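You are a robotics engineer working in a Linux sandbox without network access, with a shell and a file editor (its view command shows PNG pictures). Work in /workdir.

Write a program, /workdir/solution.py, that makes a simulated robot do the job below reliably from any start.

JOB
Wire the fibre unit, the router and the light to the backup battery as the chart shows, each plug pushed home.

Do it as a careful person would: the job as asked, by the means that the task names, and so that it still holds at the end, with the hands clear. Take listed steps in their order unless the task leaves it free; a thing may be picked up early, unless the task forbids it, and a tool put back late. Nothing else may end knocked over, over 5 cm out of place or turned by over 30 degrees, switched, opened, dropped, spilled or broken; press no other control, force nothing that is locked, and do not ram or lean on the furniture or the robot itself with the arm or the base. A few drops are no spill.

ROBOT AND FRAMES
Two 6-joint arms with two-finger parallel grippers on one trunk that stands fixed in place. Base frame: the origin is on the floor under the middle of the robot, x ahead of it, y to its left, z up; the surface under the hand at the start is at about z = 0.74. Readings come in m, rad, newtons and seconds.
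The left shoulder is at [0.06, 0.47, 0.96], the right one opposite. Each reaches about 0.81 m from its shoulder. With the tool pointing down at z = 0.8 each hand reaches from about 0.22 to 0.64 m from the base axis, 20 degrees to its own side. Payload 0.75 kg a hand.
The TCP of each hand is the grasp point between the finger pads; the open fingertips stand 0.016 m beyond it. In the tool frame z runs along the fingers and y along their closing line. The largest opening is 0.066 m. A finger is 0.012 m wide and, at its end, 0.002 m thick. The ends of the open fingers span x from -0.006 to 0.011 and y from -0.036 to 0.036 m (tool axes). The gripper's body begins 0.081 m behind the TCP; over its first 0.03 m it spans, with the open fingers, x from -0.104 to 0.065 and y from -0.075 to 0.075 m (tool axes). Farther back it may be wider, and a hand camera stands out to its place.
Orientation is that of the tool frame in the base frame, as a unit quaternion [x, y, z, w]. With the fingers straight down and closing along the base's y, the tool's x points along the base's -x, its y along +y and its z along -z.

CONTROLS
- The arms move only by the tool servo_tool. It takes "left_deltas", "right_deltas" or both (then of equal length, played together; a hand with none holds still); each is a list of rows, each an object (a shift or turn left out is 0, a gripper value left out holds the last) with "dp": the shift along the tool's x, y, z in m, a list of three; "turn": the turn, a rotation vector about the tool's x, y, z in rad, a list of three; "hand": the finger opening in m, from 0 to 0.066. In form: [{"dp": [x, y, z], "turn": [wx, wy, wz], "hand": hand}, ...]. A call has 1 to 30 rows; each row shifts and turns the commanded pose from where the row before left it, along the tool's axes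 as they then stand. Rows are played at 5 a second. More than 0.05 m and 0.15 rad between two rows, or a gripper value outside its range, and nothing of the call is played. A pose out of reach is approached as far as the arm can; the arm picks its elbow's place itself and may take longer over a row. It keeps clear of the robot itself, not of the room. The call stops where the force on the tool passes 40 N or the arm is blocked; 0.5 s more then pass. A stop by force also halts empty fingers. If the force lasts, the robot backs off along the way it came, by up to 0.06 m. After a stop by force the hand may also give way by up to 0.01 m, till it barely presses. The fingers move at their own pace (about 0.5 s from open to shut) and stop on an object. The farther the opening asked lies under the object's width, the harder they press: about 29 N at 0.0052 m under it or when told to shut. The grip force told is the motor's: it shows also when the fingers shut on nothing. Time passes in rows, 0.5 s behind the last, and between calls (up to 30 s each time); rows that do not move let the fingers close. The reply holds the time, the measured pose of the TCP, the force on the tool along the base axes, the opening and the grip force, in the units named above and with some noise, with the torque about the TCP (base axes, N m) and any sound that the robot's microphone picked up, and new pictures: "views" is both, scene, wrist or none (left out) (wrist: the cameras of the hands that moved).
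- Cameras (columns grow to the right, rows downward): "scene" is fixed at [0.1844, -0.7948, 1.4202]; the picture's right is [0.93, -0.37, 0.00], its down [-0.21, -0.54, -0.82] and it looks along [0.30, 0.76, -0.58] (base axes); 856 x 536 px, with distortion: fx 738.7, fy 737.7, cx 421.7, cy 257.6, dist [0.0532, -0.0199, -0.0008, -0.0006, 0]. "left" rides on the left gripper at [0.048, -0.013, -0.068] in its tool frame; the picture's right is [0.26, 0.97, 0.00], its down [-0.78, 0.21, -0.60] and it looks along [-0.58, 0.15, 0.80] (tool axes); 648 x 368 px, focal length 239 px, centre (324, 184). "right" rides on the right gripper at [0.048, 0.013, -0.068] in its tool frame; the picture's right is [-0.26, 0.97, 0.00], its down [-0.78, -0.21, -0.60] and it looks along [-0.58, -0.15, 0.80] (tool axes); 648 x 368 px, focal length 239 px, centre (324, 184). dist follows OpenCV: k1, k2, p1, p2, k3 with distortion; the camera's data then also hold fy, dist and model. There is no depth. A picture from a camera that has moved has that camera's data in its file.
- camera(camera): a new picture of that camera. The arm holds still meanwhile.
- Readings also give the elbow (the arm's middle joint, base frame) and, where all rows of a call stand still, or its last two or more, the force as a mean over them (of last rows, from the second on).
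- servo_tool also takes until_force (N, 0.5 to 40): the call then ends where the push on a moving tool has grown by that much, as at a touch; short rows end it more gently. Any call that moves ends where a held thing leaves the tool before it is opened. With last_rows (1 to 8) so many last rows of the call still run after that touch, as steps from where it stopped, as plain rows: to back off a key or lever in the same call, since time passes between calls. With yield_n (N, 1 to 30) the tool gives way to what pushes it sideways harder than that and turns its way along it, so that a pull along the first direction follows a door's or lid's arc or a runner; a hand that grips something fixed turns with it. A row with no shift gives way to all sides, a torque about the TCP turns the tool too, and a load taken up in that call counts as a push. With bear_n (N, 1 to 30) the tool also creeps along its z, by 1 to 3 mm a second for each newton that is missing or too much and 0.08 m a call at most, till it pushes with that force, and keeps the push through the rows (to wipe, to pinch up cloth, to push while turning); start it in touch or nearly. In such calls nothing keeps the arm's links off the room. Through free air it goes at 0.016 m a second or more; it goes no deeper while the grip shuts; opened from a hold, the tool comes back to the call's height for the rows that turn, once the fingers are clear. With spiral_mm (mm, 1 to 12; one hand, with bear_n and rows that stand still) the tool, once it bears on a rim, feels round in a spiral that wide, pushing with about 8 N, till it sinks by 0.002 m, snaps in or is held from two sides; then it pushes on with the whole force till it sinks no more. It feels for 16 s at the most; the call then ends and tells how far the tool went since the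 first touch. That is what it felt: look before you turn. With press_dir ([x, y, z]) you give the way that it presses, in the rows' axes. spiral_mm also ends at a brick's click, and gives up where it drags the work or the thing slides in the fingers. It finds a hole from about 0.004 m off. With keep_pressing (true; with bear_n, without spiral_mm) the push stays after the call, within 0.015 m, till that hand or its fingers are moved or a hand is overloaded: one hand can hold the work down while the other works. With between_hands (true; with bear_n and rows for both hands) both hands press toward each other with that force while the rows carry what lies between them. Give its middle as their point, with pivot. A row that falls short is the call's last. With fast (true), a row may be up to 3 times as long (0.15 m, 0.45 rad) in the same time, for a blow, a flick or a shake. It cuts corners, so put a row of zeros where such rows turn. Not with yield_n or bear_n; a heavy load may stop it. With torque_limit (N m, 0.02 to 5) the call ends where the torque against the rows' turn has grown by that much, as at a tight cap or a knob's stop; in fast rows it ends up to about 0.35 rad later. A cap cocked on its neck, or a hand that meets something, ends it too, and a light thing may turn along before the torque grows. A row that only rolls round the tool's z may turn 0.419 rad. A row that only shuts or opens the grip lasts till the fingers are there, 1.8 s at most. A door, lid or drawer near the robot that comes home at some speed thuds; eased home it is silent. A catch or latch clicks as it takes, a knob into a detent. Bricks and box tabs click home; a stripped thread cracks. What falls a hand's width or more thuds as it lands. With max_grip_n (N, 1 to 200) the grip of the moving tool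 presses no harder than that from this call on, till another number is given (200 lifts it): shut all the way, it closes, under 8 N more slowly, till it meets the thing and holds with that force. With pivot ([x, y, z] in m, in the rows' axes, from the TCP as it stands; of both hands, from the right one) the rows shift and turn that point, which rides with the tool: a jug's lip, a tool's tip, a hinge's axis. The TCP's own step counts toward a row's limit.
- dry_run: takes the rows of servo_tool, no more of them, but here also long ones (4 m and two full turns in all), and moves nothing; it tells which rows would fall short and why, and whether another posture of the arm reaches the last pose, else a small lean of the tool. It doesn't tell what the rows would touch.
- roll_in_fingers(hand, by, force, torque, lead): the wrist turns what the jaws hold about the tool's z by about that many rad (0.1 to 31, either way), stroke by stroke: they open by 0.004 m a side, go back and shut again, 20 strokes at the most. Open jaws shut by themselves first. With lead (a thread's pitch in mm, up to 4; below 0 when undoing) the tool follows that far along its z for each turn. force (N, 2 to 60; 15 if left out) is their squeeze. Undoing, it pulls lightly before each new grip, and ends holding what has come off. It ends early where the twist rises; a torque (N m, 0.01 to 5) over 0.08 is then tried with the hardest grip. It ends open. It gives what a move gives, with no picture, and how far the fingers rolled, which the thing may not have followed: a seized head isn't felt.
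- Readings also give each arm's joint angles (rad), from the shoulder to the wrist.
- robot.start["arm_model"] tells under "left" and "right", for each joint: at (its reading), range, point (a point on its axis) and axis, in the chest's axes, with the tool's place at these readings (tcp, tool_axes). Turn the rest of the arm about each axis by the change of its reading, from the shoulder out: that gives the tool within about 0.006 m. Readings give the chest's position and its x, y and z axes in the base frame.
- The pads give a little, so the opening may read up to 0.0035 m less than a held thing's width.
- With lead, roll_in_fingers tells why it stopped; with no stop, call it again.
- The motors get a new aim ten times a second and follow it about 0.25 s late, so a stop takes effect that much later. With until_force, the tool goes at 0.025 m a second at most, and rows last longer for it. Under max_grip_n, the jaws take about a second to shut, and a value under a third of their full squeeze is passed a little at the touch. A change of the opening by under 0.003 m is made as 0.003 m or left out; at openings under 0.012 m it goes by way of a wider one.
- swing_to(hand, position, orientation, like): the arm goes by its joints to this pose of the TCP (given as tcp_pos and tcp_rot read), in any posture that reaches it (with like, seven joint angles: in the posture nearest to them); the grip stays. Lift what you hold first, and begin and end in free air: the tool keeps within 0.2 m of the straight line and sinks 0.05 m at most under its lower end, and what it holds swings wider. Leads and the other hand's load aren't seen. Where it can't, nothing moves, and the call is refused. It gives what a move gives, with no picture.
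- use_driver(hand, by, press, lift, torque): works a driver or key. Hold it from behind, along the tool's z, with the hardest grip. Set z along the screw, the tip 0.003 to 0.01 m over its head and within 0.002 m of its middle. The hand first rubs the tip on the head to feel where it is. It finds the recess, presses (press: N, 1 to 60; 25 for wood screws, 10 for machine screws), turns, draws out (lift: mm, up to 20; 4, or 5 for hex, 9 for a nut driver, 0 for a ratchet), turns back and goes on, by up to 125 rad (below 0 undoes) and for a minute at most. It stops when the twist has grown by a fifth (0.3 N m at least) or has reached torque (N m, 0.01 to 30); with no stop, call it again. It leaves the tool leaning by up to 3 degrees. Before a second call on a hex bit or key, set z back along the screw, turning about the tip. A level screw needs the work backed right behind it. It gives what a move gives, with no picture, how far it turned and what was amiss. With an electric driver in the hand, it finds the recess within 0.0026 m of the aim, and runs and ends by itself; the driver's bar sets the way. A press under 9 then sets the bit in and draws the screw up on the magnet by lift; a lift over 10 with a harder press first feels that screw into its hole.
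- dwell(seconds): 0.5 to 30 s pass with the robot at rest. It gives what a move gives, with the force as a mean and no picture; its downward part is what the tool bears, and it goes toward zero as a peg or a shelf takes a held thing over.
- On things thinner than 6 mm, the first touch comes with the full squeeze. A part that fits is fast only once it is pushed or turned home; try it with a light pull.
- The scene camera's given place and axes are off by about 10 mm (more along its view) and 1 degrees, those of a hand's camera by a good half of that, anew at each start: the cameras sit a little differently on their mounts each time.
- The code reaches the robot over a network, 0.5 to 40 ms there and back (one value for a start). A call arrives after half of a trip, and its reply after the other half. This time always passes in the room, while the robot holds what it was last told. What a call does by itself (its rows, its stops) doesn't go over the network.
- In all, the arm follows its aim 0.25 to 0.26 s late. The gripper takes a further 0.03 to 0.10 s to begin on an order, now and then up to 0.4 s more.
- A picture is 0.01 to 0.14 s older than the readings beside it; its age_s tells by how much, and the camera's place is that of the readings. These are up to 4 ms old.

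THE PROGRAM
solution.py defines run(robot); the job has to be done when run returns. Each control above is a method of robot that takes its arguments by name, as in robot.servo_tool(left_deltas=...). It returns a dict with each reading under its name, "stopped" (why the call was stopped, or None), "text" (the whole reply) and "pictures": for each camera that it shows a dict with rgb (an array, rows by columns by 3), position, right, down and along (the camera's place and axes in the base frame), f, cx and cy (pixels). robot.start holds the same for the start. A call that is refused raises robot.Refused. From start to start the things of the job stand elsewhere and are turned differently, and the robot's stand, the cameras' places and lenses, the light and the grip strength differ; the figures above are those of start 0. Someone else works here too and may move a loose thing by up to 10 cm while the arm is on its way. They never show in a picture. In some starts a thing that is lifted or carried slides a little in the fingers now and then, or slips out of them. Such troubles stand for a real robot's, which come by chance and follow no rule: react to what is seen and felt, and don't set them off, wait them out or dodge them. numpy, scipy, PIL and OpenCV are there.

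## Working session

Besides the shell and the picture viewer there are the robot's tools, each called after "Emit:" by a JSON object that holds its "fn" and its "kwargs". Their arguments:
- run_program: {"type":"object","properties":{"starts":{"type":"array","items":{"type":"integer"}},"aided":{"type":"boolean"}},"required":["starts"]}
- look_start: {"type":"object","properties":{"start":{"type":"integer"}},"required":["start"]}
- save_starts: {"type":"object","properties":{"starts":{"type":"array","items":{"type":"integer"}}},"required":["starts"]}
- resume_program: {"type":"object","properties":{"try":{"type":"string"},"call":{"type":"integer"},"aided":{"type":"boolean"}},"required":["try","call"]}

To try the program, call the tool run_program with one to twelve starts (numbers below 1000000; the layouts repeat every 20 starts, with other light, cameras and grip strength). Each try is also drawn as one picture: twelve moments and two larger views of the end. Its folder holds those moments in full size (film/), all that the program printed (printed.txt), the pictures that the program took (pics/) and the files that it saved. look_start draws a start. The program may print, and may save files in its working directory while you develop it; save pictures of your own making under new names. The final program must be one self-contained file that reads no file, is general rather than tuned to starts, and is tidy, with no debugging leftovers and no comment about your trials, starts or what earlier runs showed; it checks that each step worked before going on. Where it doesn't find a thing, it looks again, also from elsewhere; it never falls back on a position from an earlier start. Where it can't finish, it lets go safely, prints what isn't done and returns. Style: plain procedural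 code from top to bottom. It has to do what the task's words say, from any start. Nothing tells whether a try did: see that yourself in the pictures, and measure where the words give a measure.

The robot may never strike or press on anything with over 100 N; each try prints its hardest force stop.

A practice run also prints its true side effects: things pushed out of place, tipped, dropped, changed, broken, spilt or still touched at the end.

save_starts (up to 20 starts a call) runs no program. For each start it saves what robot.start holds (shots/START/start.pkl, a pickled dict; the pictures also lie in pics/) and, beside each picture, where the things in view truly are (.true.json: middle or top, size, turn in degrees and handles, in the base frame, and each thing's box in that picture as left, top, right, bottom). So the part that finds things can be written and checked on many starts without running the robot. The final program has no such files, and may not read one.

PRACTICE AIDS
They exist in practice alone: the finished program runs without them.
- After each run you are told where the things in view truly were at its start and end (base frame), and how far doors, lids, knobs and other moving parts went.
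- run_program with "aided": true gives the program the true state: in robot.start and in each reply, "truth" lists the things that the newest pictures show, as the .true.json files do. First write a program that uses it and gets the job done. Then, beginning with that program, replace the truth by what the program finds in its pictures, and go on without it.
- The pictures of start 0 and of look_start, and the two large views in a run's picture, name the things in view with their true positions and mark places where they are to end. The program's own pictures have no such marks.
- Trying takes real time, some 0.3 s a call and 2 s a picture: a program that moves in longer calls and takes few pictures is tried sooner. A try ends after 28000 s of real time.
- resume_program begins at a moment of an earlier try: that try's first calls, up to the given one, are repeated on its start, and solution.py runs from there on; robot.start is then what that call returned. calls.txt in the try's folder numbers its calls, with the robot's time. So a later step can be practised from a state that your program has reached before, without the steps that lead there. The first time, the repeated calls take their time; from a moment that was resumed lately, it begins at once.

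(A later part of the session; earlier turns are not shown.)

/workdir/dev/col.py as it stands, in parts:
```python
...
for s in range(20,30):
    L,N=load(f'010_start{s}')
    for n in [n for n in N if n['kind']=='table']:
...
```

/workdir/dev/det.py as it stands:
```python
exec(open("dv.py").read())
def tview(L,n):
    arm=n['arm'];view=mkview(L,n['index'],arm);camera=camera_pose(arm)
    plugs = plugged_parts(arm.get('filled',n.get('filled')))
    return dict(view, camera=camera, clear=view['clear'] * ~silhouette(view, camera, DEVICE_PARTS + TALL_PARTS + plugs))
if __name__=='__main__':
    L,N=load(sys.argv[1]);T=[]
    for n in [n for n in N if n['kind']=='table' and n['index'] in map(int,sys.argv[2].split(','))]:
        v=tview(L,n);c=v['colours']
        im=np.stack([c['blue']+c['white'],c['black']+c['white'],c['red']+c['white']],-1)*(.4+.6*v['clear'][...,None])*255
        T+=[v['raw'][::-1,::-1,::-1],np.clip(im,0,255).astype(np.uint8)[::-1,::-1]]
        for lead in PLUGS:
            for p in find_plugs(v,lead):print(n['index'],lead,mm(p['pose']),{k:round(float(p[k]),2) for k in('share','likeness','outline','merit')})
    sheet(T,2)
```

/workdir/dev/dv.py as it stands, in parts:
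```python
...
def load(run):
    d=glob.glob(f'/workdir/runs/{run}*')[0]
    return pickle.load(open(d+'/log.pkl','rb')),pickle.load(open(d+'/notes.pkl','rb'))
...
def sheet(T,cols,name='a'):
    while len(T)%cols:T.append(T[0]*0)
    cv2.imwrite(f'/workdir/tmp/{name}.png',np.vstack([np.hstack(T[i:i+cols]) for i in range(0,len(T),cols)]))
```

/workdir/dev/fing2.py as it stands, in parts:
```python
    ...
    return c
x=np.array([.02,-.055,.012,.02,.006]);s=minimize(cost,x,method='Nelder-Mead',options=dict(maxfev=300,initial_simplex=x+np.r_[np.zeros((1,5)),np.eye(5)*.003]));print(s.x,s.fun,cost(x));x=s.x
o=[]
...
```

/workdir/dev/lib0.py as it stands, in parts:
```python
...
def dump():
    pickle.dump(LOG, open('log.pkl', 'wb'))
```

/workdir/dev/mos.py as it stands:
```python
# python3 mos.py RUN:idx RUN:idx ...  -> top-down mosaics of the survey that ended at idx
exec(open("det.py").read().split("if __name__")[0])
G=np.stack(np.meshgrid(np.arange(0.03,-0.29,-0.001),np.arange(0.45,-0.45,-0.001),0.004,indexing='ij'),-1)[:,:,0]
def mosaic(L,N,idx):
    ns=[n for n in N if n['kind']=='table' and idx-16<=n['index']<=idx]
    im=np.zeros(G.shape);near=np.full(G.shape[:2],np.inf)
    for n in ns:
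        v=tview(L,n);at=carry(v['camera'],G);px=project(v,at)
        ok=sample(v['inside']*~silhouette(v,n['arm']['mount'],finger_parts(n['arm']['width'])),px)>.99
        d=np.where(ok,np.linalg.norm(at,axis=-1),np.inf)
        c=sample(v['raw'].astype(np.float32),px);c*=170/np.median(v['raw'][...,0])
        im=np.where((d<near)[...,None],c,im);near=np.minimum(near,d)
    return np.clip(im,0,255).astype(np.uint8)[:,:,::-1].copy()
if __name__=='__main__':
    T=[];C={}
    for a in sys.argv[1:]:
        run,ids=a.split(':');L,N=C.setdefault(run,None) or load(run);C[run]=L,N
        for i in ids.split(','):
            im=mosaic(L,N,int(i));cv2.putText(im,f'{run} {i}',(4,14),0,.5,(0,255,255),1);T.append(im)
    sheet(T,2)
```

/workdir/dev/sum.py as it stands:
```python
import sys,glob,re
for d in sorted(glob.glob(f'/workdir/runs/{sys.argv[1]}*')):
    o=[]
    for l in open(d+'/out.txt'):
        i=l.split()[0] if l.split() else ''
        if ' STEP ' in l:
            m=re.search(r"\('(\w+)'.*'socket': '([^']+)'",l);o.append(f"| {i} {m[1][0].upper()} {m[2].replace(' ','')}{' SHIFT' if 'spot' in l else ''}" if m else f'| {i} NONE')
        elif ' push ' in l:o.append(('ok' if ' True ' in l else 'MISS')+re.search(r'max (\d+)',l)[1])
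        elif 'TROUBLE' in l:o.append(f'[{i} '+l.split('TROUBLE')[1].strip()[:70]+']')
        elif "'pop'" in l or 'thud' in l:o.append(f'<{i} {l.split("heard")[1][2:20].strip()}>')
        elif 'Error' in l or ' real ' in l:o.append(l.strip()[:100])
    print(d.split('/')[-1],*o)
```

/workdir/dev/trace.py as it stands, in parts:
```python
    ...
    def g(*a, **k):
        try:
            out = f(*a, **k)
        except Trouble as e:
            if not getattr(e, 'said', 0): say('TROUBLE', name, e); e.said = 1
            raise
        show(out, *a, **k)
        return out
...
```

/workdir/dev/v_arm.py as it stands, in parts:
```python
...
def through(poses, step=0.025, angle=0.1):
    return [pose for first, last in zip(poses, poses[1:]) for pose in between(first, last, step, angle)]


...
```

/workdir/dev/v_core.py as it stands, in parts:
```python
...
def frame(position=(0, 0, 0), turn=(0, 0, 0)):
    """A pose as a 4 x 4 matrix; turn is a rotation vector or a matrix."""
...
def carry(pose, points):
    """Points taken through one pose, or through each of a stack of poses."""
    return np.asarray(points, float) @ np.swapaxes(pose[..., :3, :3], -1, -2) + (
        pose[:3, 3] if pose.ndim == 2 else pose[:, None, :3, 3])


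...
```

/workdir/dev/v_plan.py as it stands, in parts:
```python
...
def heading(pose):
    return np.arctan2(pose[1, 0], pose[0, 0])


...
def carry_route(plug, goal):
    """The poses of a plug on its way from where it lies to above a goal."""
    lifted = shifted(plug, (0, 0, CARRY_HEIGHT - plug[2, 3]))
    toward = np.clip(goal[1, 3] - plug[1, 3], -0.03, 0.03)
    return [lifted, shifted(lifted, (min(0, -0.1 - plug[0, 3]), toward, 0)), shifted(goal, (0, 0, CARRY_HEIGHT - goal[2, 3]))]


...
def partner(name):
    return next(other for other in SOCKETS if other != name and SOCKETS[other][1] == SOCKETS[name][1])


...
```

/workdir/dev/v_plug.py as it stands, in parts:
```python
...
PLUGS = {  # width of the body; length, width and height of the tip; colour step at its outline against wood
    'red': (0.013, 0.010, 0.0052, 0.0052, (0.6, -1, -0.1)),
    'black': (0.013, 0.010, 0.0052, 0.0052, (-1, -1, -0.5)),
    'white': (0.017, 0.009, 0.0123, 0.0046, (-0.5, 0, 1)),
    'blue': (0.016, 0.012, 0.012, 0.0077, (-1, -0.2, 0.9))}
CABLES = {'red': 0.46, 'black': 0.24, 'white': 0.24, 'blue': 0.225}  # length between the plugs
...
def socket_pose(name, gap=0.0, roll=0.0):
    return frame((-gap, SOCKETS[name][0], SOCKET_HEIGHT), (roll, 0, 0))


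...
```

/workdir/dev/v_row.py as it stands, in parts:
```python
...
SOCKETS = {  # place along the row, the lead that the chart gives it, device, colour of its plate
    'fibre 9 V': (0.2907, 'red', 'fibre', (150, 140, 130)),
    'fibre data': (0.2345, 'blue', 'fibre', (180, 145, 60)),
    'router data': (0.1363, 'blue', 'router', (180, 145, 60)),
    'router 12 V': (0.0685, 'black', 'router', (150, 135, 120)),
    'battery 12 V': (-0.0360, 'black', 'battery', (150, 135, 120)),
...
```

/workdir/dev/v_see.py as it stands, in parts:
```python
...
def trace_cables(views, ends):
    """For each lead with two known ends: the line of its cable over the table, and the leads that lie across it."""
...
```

```bash
cd /workdir; python3 dev/sum.py 012; cd dev; python3 held3.py 012_start3{0..9} | awk '/start/{s=$1} /--/{l=$2} /grasp/{gsub(/[][]/," "); x=$0; sub(/.*grasp: err/,"",x); split(x,a," "); p=a[5]; t=$(NF-2); d=p-(90-t); if (a[1]^2>9||a[3]^2>6||d*d>12) print s,l,$1,a[1],a[2],a[3],"pitch",p,"true",90-t}'
```

```text
012_start30 | 43 R battery12V ok34 | 95 R battery5V MISS37 ok34 | 162 R light5V ok23 | 210 R battery9V ok28 | 261 L fibredata ok22 | 311 L fibre9V ok20 | 359 L routerdata ok28 | 409 L router12V ok25 476 real 841 cpu 70
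012_start31 | 43 L fibredata ok25 | 93 L fibre9V ok25 | 141 R light5V ok25 | 190 L router12V ok34 | 245 L routerdata ok25 | 293 R battery12V ok36 | 347 R battery9V ok38 | 398 R battery5V [411 carry_to stopped in row 10 (right hand): the force on the tool changed] | 431 R battery5V [444 carry_to stopped in row 5 (right hand): the force on the tool changed ] | 464 R battery5V SHIFT | 490 R battery5V SHIFT [503 carry_to stopped in row 3 (right hand): the force on the tool changed ] | 523 R battery5V | 549 R battery5V [562 carry_to stopped in row 4 (right hand): the force on the tool changed ] | 582 R battery5V | 608 R battery5V ok25 672 real 1275 cpu 87
012_start32 | 43 R light5V ok30 | 91 L fibredata MISS33 MISS35 ok36 | 173 L fibre9V ok32 | 223 R battery12V SHIFT | 255 R battery9V ok29 | 305 R battery5V ok36 | 353 L routerdata ok28 | 403 L battery12V ok37 | 454 L router12V [467 carry_to stopped in row 17 (left hand): the force on the tool changed ] | 487 NONE | 513 NONE [513 wire no loose plug was found that a hand can take] 513 real 991 cpu 74
012_start33 | 43 L fibredata ok25 | 93 L fibre9V ok26 | 143 R battery12V ok34 | 195 R battery5V ok27 | 243 R battery9V MISS36 ok35 | 308 R light5V ok24 | 357 L routerdata ok31 | 406 L router12V [422 insert stopped in row 3 (left hand): the force on the tool passed its ] | 442 L router12V ok25 510 real 984 cpu 72
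012_start34 | 43 L fibredata ok23 | 92 L fibre9V ok26 | 140 R light5V ok23 | 187 R battery12V SHIFT | 219 R battery12V ok30 | 268 R battery9V ok29 | 318 R battery5V ok26 | 367 L router12V ok30 | 419 L routerdata ok22 485 real 844 cpu 66
012_start35 | 43 L routerdata ok26 | 92 L fibredata ok23 | 141 L fibre9V ok29 | 191 R light5V ok28 | 242 L router12V SHIFT | 274 R router12V ok33 | 327 R battery5V ok29 | 377 R battery9V ok24 | 427 R battery12V ok28 494 real 866 cpu 76
012_start36 | 43 L fibre9V ok22 | 93 R light5V ok26 | 142 R battery5V ok26 | 191 R battery9V ok23 | 241 L fibredata ok28 | 290 L routerdata ok35 | 344 R router12V ok34 | 399 R battery12V ok34 466 real 861 cpu 69
012_start37 | 43 R light5V ok23 | 93 R battery5V ok32 | 144 R battery12V ok25 | 192 R battery9V ok28 | 241 L fibredata ok34 | 295 L fibre9V ok34 | 345 L routerdata ok26 | 397 L router12V ok32 464 real 811 cpu 71
012_start38 | 43 L fibre9V ok25 | 91 R light5V ok27 | 140 R battery5V ok35 | 188 R battery9V ok40 | 237 L router12V ok32 | 288 R battery12V ok35 | 339 L fibredata [350 carry_to stopped in row 2 (left hand): the force on the tool passed it] | 370 L fibredata ok30 | 421 L routerdata [430 pick_up something lies in the way beside the blue plug] | 447 L routerdata [456 pick_up something lies in the way beside the blue plug] | 473 L routerdata SHIFT | 499 L routerdata SHIFT [512 carry_to stopped in row 3 (left hand): the force on the tool changed b] | 529 L routerdata | 555 L routerdata [564 pick_up something lies in the way beside the blue plug] | 581 L routerdata | 607 L routerdata [616 pick_up something lies in the way beside the blue plug] | 633 L routerdata SHIFT | 659 L routerdata SHIFT [671 carry_to the blue plug slipped out of the fingers] 674 real 1248 cpu 96
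012_start39 | 43 L fibre9V ok25 | 92 R light5V ok28 | 141 L fibredata ok26 | 190 L routerdata ok25 | 241 R battery12V ok36 | 293 R battery5V ok32 | 342 R battery9V ok30 | 391 L router12V [404 carry_to stopped in row 14 (left hand): the force on the tool changed ] | 424 NONE | 450 L router12V [453 pick_up the black plug is no longer where it was seen] | 470 NONE | 496 L router12V SHIFT [505 pick_up something lies in the way beside the black plug] | 522 L router12V | 548 L router12V [564 insert stopped in row 4 (left hand): the force on the tool passed its ] | 584 L router12V | 610 L router12V [623 carry_to stopped in row 9 (left hand): the force on the tool changed b] | 643 L router12V SHIFT | 669 L router12V SHIFT [682 carry_to stopped in row 4 (left hand): the force on the tool changed b] | 702 L router12V | 728 L router12V [744 insert stopped in row 4 (left hand): the force on the tool passed its ] 750 real 1534 cpu 112
012_start31 white 153 -2.9 1.5 3.3 pitch -0.3 true 0
012_start31 white 156 4.3 2.8 2.3 pitch -0.1 true 1
012_start31 black 305 -1.4 1. 2.9 pitch -0.4 true 0
012_start31 red 359 1. 1.2 5.5 pitch 0.3 true 0
012_start31 red 362 -0.5 -0.4 3.1 pitch 0.3 true 1
012_start31 red 364 -0.5 -0.1 2.7 pitch 0.5 true 1
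012_start31 white 410 5.2 -0.6 1.9 pitch 0.8 true 1
012_start31 white 443 0.2 -1. 2.5 pitch 1.1 true 4
012_start31 white 502 0.5 -1. 2.1 pitch 1.5 true -2
012_start31 white 561 -0.7 -0.4 2.4 pitch 2.2 true -2
012_start31 white 620 -0.6 -0.2 2.4 pitch 1.6 true -3
012_start31 white 623 -1.1 0.3 1. pitch 0.1 true -4
012_start31 white 625 -0.5 0.3 1.3 pitch -0.1 true -4
012_start33 black 155 -2.5 -0.1 3.4 pitch 0.4 true 0
012_start33 white 207 0.8 0.4 2.5 pitch 1.1 true 0
012_start33 red 255 -1. 0.5 2.6 pitch 0.1 true -2
012_start33 red 273 -1.1 -0.4 1.4 pitch 0.7 true -4
012_start33 red 276 -0.8 -0. 1.5 pitch -0.2 true -4
012_start33 black 418 8.4 -0.6 2.2 pitch -0.1 true -3
012_start33 black 421 8.6 0.3 1.3 pitch 0.5 true -4
012_start34 black 199 0. -0.3 2.5 pitch -0.8 true -1
012_start35 white 206 1.3 -1.2 -0.2 pitch 0.3 true -4
012_start35 white 208 -0.2 -0.3 -0.9 pitch 0.2 true -4
012_start35 black 254 -0.6 -0.6 4.2 pitch -1.1 true -1
012_start36 blue 302 1.2 0.2 3. pitch 0.7 true 3
012_start36 blue 305 1.3 0.3 2.8 pitch 0.4 true 3
012_start37 red 310 -0.1 1.5 -0.6 pitch -0.0 true -8
012_start37 red 312 1. 0.7 -0.6 pitch -0.1 true -8
012_start38 blue 511 3.5 0.3 0.3 pitch 1.3 true 1
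012_start39 black 622 3.9 0.2 0.5 pitch 0.1 true 0
```

```bash
cd /workdir/dev; sed -i 's/c\*=170\/np.median(v\[.raw.\]\[...,0\])/c*=175\/np.percentile(v["raw"][...,0][v["colours"]["red"]+v["colours"]["black"]+v["colours"]["white"]+v["colours"]["blue"]<.3],50)/; s/np.arange(0.03,-0.29,-0.001),np.arange(0.45,-0.45,-0.001)/np.arange(0.02,-0.26,-0.00125),np.arange(0.38,-0.37,-0.00125)/; s/sheet(T,2)/sheet(T,3)/' mos.py; python3 mos.py 012_start31:43,293,398 012_start32:43,173,255,353,403,454 012_start33:43,357,406 012_start38:43,237,288,339,370,421 012_start39:43,190,391
```

```text
(no output)
```

View /workdir/tmp/a.png

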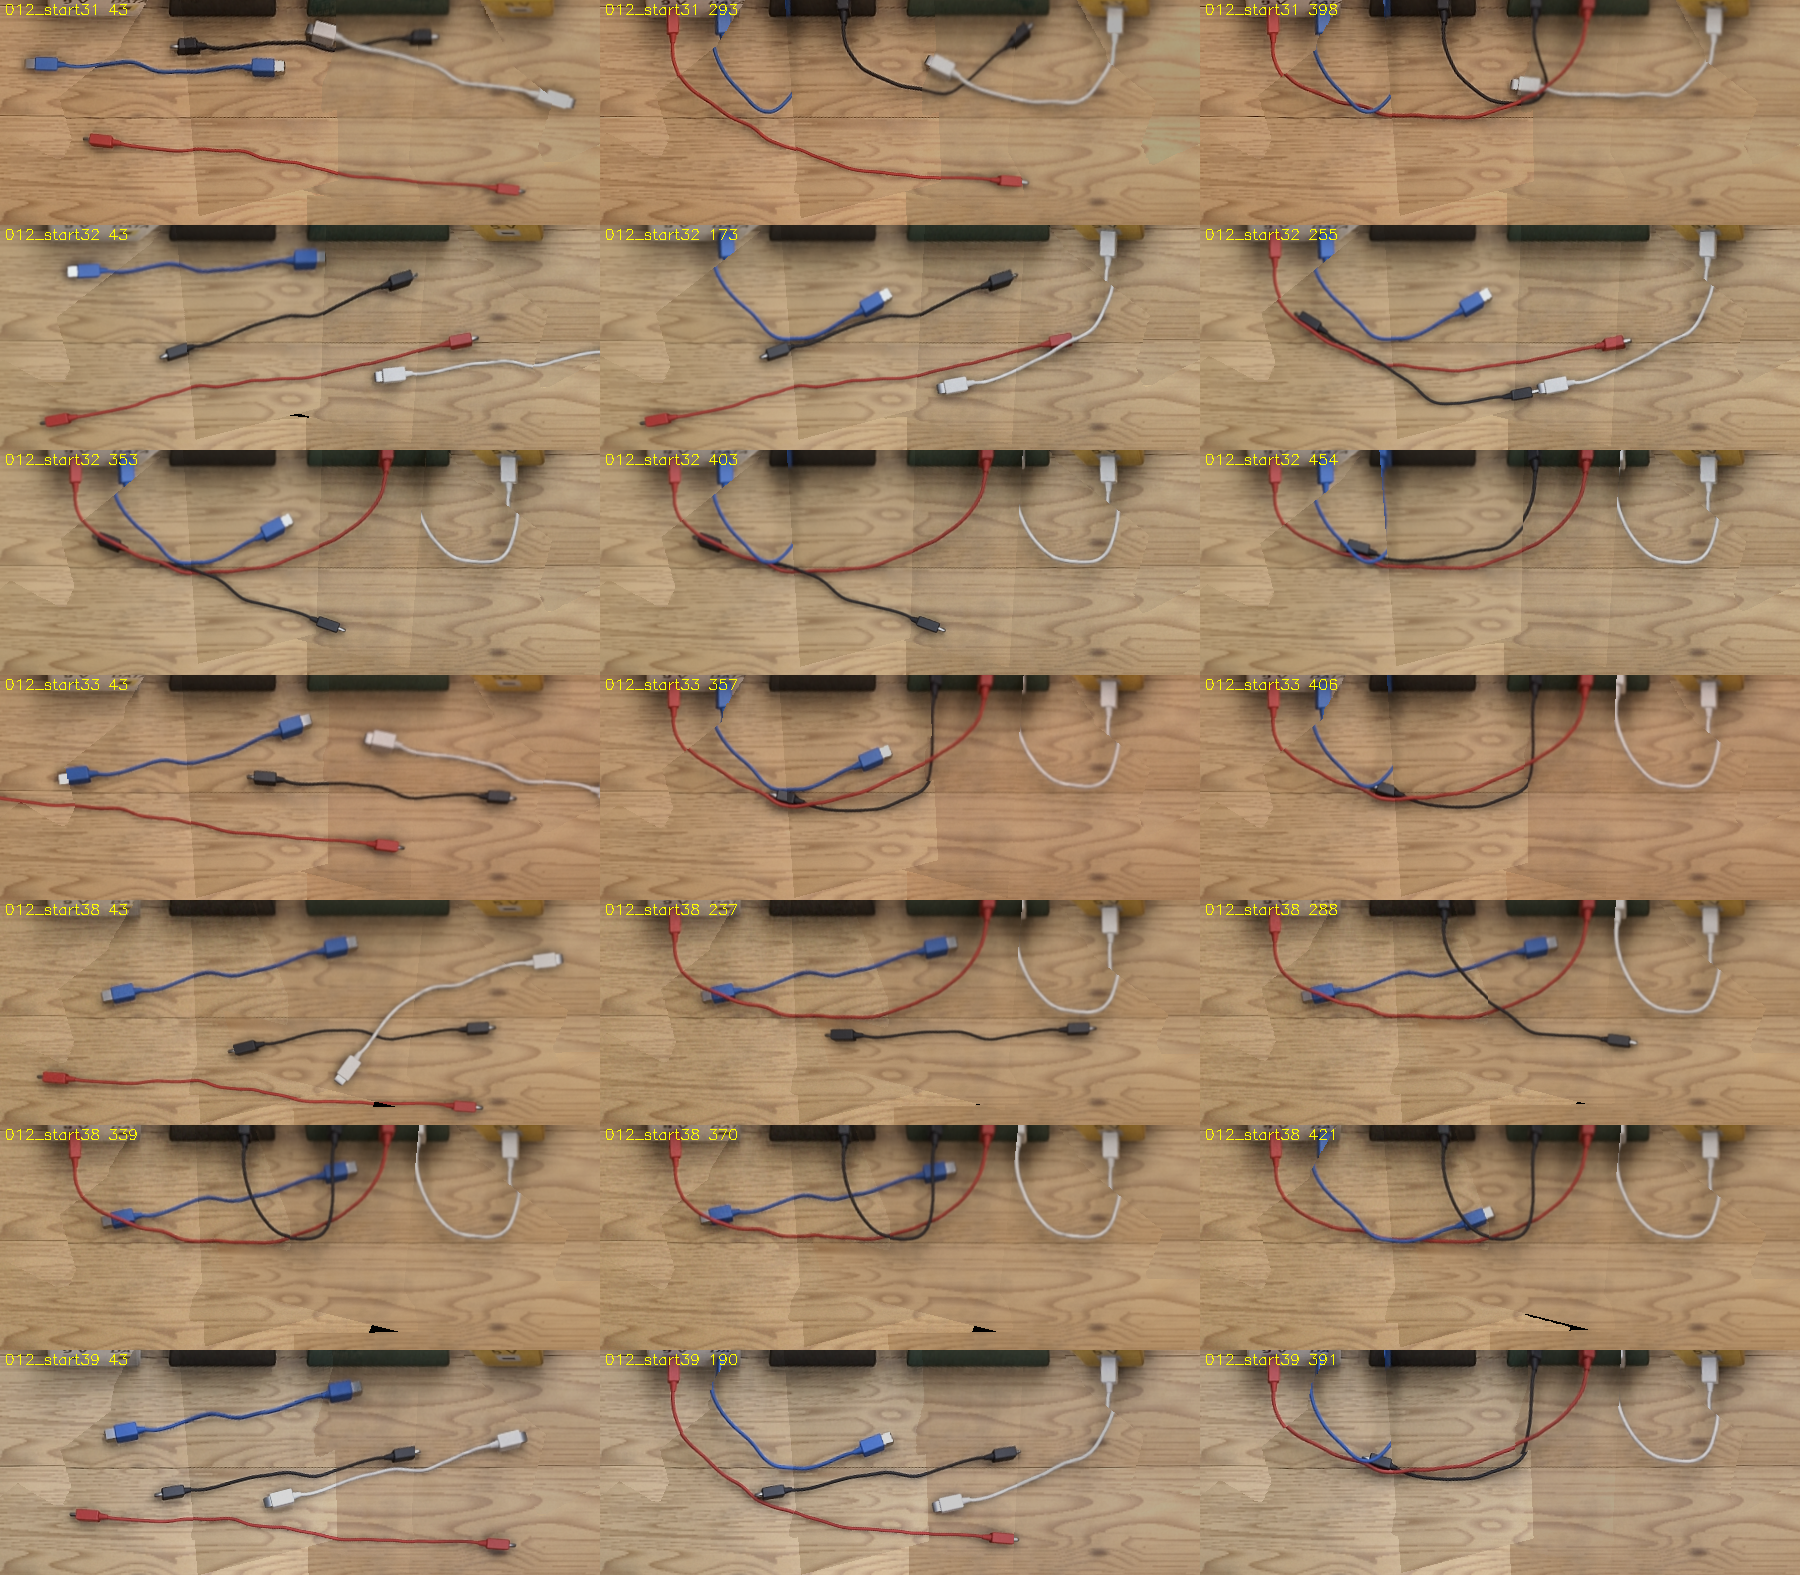

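```bash
cd /workdir/dev
ls ../runs | tr '\n' ' '; python3 - <<'EOF'
import sys;sys.argv=['x']
exec(open("mos.py").read().split("if __name__=='__main__':\n    T=[];C")[0])
G=np.stack(np.meshgrid(np.arange(0.02,-0.26,-0.002),np.arange(0.47,-0.47,-0.002),0.004,indexing='ij'),-1)[:,:,0]
T=[]
for s in range(20,40):
    L,N=load(f'010_start{s}' if s<30 else f'012_start{s}')
    idx=[n['index'] for n in N if n['kind']=='table'][5]
    im=mosaic(L,N,idx)
    for a,b in((234,136),(68,-36),(-148,-262)):cv2.rectangle(im,((470-a)//2,10),((470-b)//2,75),(0,255,255),1)
    cv2.putText(im,f'{s-20} {"far" if N[-1]["arm"]["belief"][0]>.53 else ""}',(4,14),0,.5,(0,255,255),1);T.append(im)
sheet(T,4)
EOF
```

```text
002_start0 003_start0 003_start1 003_start14 003_start4 004_start0 005_start0 005_start1 006_start0 007_start0 008_start0 009_start0 010_start20 010_start21 010_start22 010_start23 010_start24 010_start25 010_start26 010_start27 010_start28 010_start29 011_start0 011_start1 011_start2 011_start3 011_start7 011_start8 012_start30 012_start31 012_start32 012_start33 012_start34 012_start35 012_start36 012_start37 012_start38 012_start39 Traceback (most recent call last):
  File "<stdin>", line 7, in <module>
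IndexError: list index out of range
```

View /workdir/tmp/a.png

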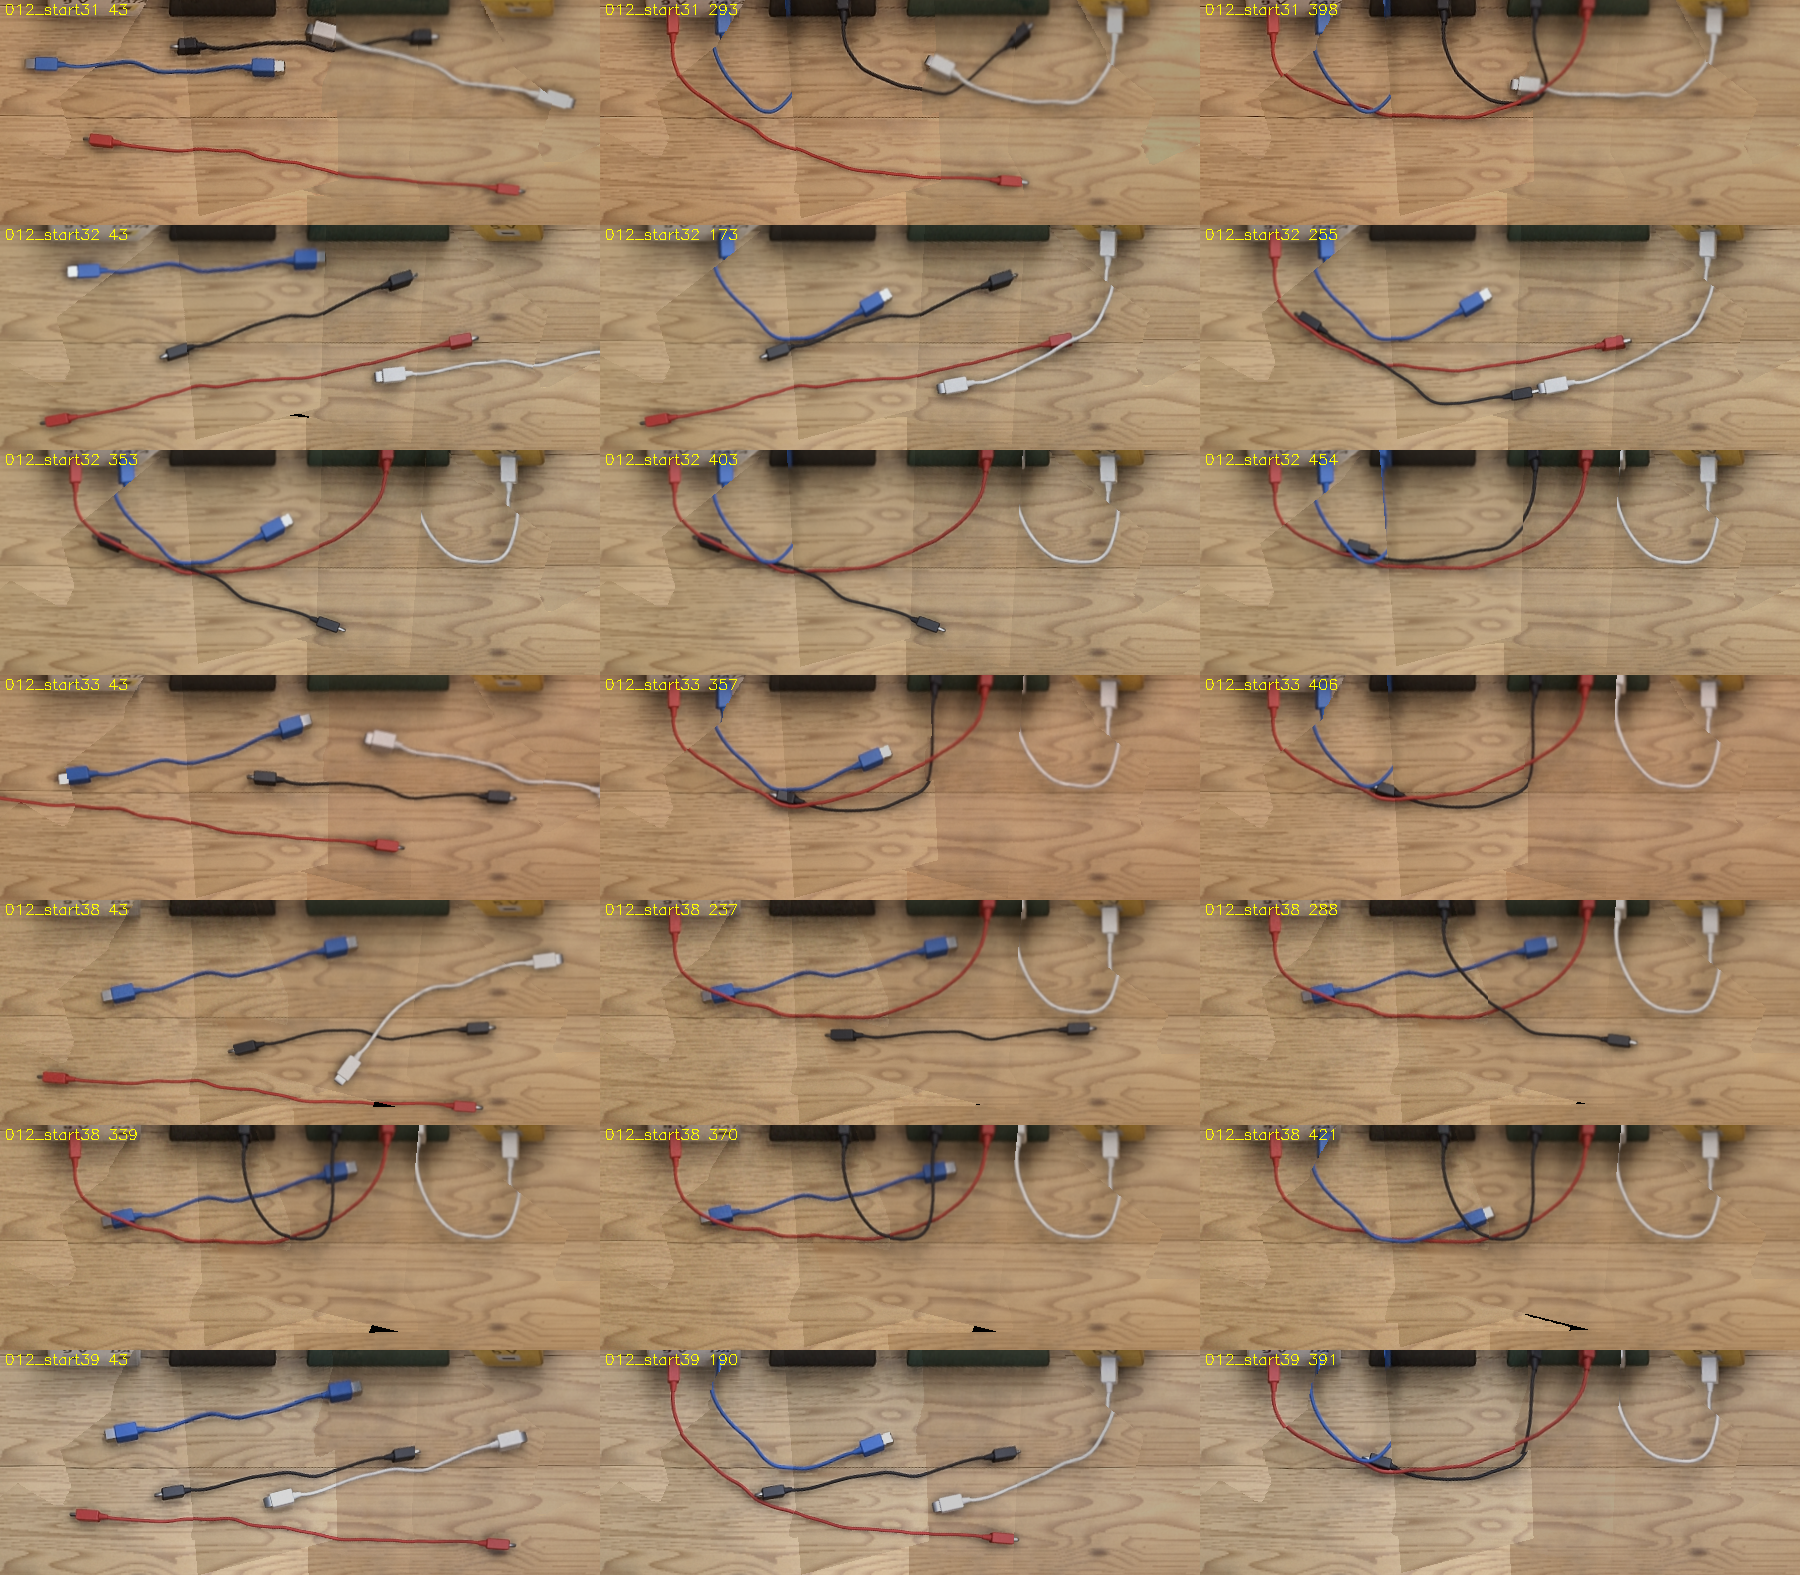

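```bash
cd /workdir/dev; cat > all20.py <<'EOF'
exec(open("mos.py").read().split("if __name__=='__main__':\n    T=[];C")[0])
G=np.stack(np.meshgrid(np.arange(0.02,-0.26,-0.002),np.arange(0.47,-0.47,-0.002),0.004,indexing='ij'),-1)[:,:,0]
T=[]
for s in range(20,40):
    L,N=load(f'010_start{s}' if s<30 else f'012_start{s}')
    ids=[n['index'] for n in N if n['kind']=='table'][:6]
    if len(ids)<3:print(s,ids);T.append(np.zeros(G.shape,np.uint8));continue
    im=mosaic(L,N,ids[-1])
    for a,b in((234,136),(68,-36),(-148,-262)):cv2.rectangle(im,((470-a)//2,10),((470-b)//2,75),(0,255,255),1)
    cv2.putText(im,f'{s-20} {"far" if N[-1]["arm"]["belief"][0]>.53 else ""}',(4,14),0,.5,(0,255,255),1);T.append(im)
sheet(T,4)
EOF
python3 all20.py && echo ok
```

```text
21 []
ok
```

View /workdir/tmp/a.png

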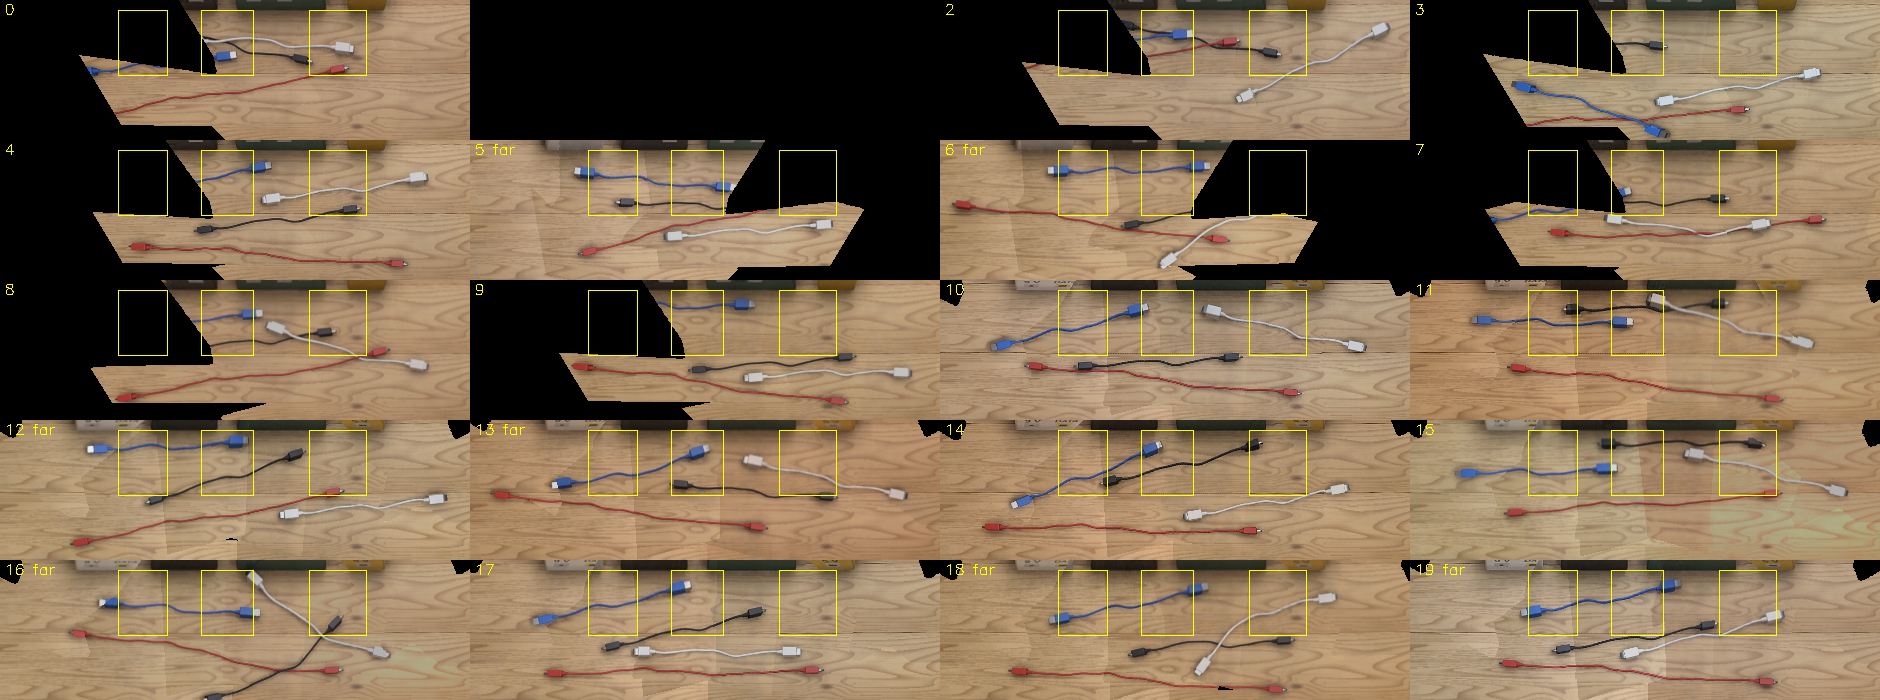

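```bash
cd /workdir/dev; nproc; cat > trans.py <<'EOF'
# extract surveyed states: runs -> tmp/states_RUN.pkl
exec(open("det.py").read().split("if __name__")[0])
import re,ast
from multiprocessing import Pool
def job(run):
    cv2.setNumThreads(1)
    L,N=load(run);lines=open(glob.glob(f'/workdir/runs/{run}*')[0]+'/out.txt').read().split('\n');out=[]
    for k,l in enumerate(lines):
        if ' SURVEY ' not in l:continue
        idx=int(l.split()[0]);ns=[n for n in N if n['kind']=='table' and idx-16<=n['index']<=idx]
        views=[tview(L,n) for n in ns];filled=ns[-1]['arm']['filled']
        plugs=[dict(lead=m[0],pose=frame((float(m[1])/1e3,float(m[2])/1e3,.0065),(0,0,np.radians(float(m[3])))),merit=float(m[4])) for m in re.findall(r'(red|black|white|blue) (-?\d+) (-?\d+) (-?\d+) m([\d.]+)',l)]
        nxt=[x for x in lines[k+1:] if ' SURVEY ' in x][:1];end=lines.index(nxt[0]) if nxt else len(lines)
        st=[x for x in lines[k:end] if ' STEP ' in x];step=ast.literal_eval(st[0].split('STEP ')[1].rsplit(' cpu',1)[0]) if st else None
        ends={}
        for lead in PLUGS:
            names=[n for n in SOCKETS if SOCKETS[n][1]==lead];found=sorted((p['pose'] for p in plugs if p['lead']==lead),key=lambda p:-p[1,3])
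            if len(found)+sum(n in filled for n in names)==2: ends[lead]=[socket_pose(n) if n in filled else found.pop(0) for n in names]
        cab=trace_cables(views,{l:[carry(p,(-.04,0,0)) for p in e] for l,e in ends.items()})
        out.append(dict(run=run,idx=idx,filled=list(filled),plugs=plugs,ends=ends,cables=cab,step=step,trouble=any('TROUBLE' in x for x in lines[k:end])))
    return out
if __name__=='__main__':
    with Pool(4) as p:S=p.map(job,sys.argv[2:])
    pickle.dump(S,open(f'/workdir/tmp/states_{sys.argv[1]}.pkl','wb'));print([len(s) for s in S])
EOF
time python3 trans.py a 011_start{0,1,2,3,7,8} 012_start3{0..9}
```

```text
2
[49, 3, 9, 6, 2, 4, 8, 15, 11, 9, 9, 9, 8, 8, 18, 20]
real	0m51.719s
user	1m38.863s
sys	0m2.323s
```

```bash
cd /workdir/dev; cat > rod.py <<'EOF'
exec(open("dv.py").read())
from scipy.optimize import minimize
S=pickle.load(open('/workdir/tmp/states_a.pkl','rb'))
LINK=0.02
def resample(pts,n):
    s=np.r_[0,np.cumsum(np.linalg.norm(np.diff(pts,axis=0),axis=1))];t=np.linspace(0,s[-1],n)
    return np.c_[np.interp(t,s,pts[:,0]),np.interp(t,s,pts[:,1])]
def chain(st,lead):
    a,b=st['ends'][lead];line=st['cables'][lead]['line'][::-1]
    line=np.r_[line[:1],line[5:-5:6],line[-1:]]
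    return resample(np.r_[[a[:2,3]],line,[b[:2,3]]],round((CABLES[lead]+.079)/LINK)+1)
def settle(line,way,P,fixed=False):
    """way: rows x,y,heading of the leading plug"""
    n=len(line)-1;d=np.diff(line,axis=0);th=np.unwrap(np.arctan2(d[:,1],d[:,0]))
    D=np.diff(np.eye(n),axis=0);k=np.ones(n-1);k[[0,-1]]=30
    K=D.T@(k[:,None]*D);T=np.tril(np.ones((n,n)))*LINK*P['len']
    w=P['fr']*np.clip((np.arange(1,n+1)*LINK-P['lift'])/0.04,0,1);w[-3:]+=P['plug']
    if fixed:w[-3:]=1e4
    for x,y,h in way:
        old=line[1:];th[0]+=(h+np.pi-th[0]+np.pi)%(2*np.pi)-np.pi
        for it in range(P['it']):
            p=(x,y)+T@np.c_[np.cos(th),np.sin(th)];e=p-old;ww=w/(np.linalg.norm(e,axis=1)+P['eps'])
            Jx,Jy=T*-np.sin(th),T*np.cos(th)
            H=K+Jx.T@(ww[:,None]*Jx)+Jy.T@(ww[:,None]*Jy)+0.02*np.eye(n);g=K@th+Jx.T@(ww*e[:,0])+Jy.T@(ww*e[:,1])
            th[1:]-=np.clip(np.linalg.solve(H[1:,1:],g[1:]),-.4,.4)
        line=np.r_[[(x,y)],(x,y)+T@np.c_[np.cos(th),np.sin(th)]]
    return line
def way_of(plug,goal,spot):
    r=[plug]+carry_route(plug,goal if spot else goal@frame((-.06,0,0)))[1:]+[goal]
    return [(p[0,3],p[1,3],heading(p)) for p in through(r,.03,.4)]
TR=[]
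for run in S:
    for a,b in zip(run,run[1:]):
        if not a['step'] or a['trouble']:continue
        st=a['step'][1];name=st['socket'];lead=SOCKETS[name][1]
        if lead not in a['ends'] or lead not in b['ends'] or ('spot' not in st and name not in b['filled']):continue
        end=[n for n in SOCKETS if SOCKETS[n][1]==lead].index(name);s=1-2*end
        goal=socket_pose(name)
        if 'spot' in st:v=list(map(float,st['spot'].split()));goal=frame(np.array(v[:3])/1e3,(0,0,np.radians(v[3])))
        TR.append(dict(id=f"{a['run'][-7:]} {a['idx']}",lead=lead,before=chain(a,lead)[::s],after=chain(b,lead)[::s],way=way_of(a['ends'][lead][end],goal,'spot' in st),fixed=partner(name) in a['filled'],spot='spot' in st))
P=dict(fr=1.5,plug=3,lift=.08,it=3,eps=.004,len=.98)
def err(P,show=False):
    E=[]
    for t in TR:
        if t['fixed']:continue
        t['pred']=settle(t['before'],t['way'],P);e=np.linalg.norm(t['pred']-t['after'],axis=1);E.append((e[-2],e[6:].mean()))
    E=np.array(E)*1e3
    if show:print(len(E),np.percentile(E,[50,75,90,100],axis=0).T)
    return np.minimum(E,60).mean()
if __name__=='__main__':
    err(P,1);keys=['fr','plug','lift','len'];x0=np.log([P[k] for k in keys])
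    r=minimize(lambda x:err(dict(P,**dict(zip(keys,np.exp(x))))),x0,method='Nelder-Mead',options=dict(maxfev=150,initial_simplex=x0+np.r_[[[0]*4],np.diag([1,1,.3,.02])]))
    P.update(zip(keys,np.exp(r.x)));print(P,err(P,1));T=[]
    for t in TR:
        if t['fixed']:continue
        im=np.zeros((130,300,3),np.uint8);c=(t['after'][:,1].mean())
        for l,col in(('before',(120,120,120)),('after',(0,255,0)),('pred',(0,0,255))):cv2.polylines(im,[np.c_[150-(t[l][:,1]-c)*500,-t[l][:,0]*500].astype(np.int32)],False,col,1,cv2.LINE_AA)
        cv2.putText(im,t['id'],(2,126),0,.4,(0,255,255),1);T.append(im)
    sheet(T,6)
EOF
time OMP_NUM_THREADS=1 python3 rod.py
```

```text
58 [[20.4134 34.6076 44.4657 61.0678]
 [22.4678 29.139  39.7121 61.288 ]]
58 [[ 7.4854 18.6682 28.429  52.9796]
 [ 9.2921 15.347  20.8726 34.706 ]]
{'fr': np.float64(0.17855228181690572), 'plug': np.float64(1.2923821359265453), 'lift': np.float64(0.260030605719233), 'it': 3, 'eps': 0.004, 'len': np.float64(0.9653995866307674)} 11.92953339863396
real	0m12.978s
user	0m12.894s
sys	0m0.036s
```

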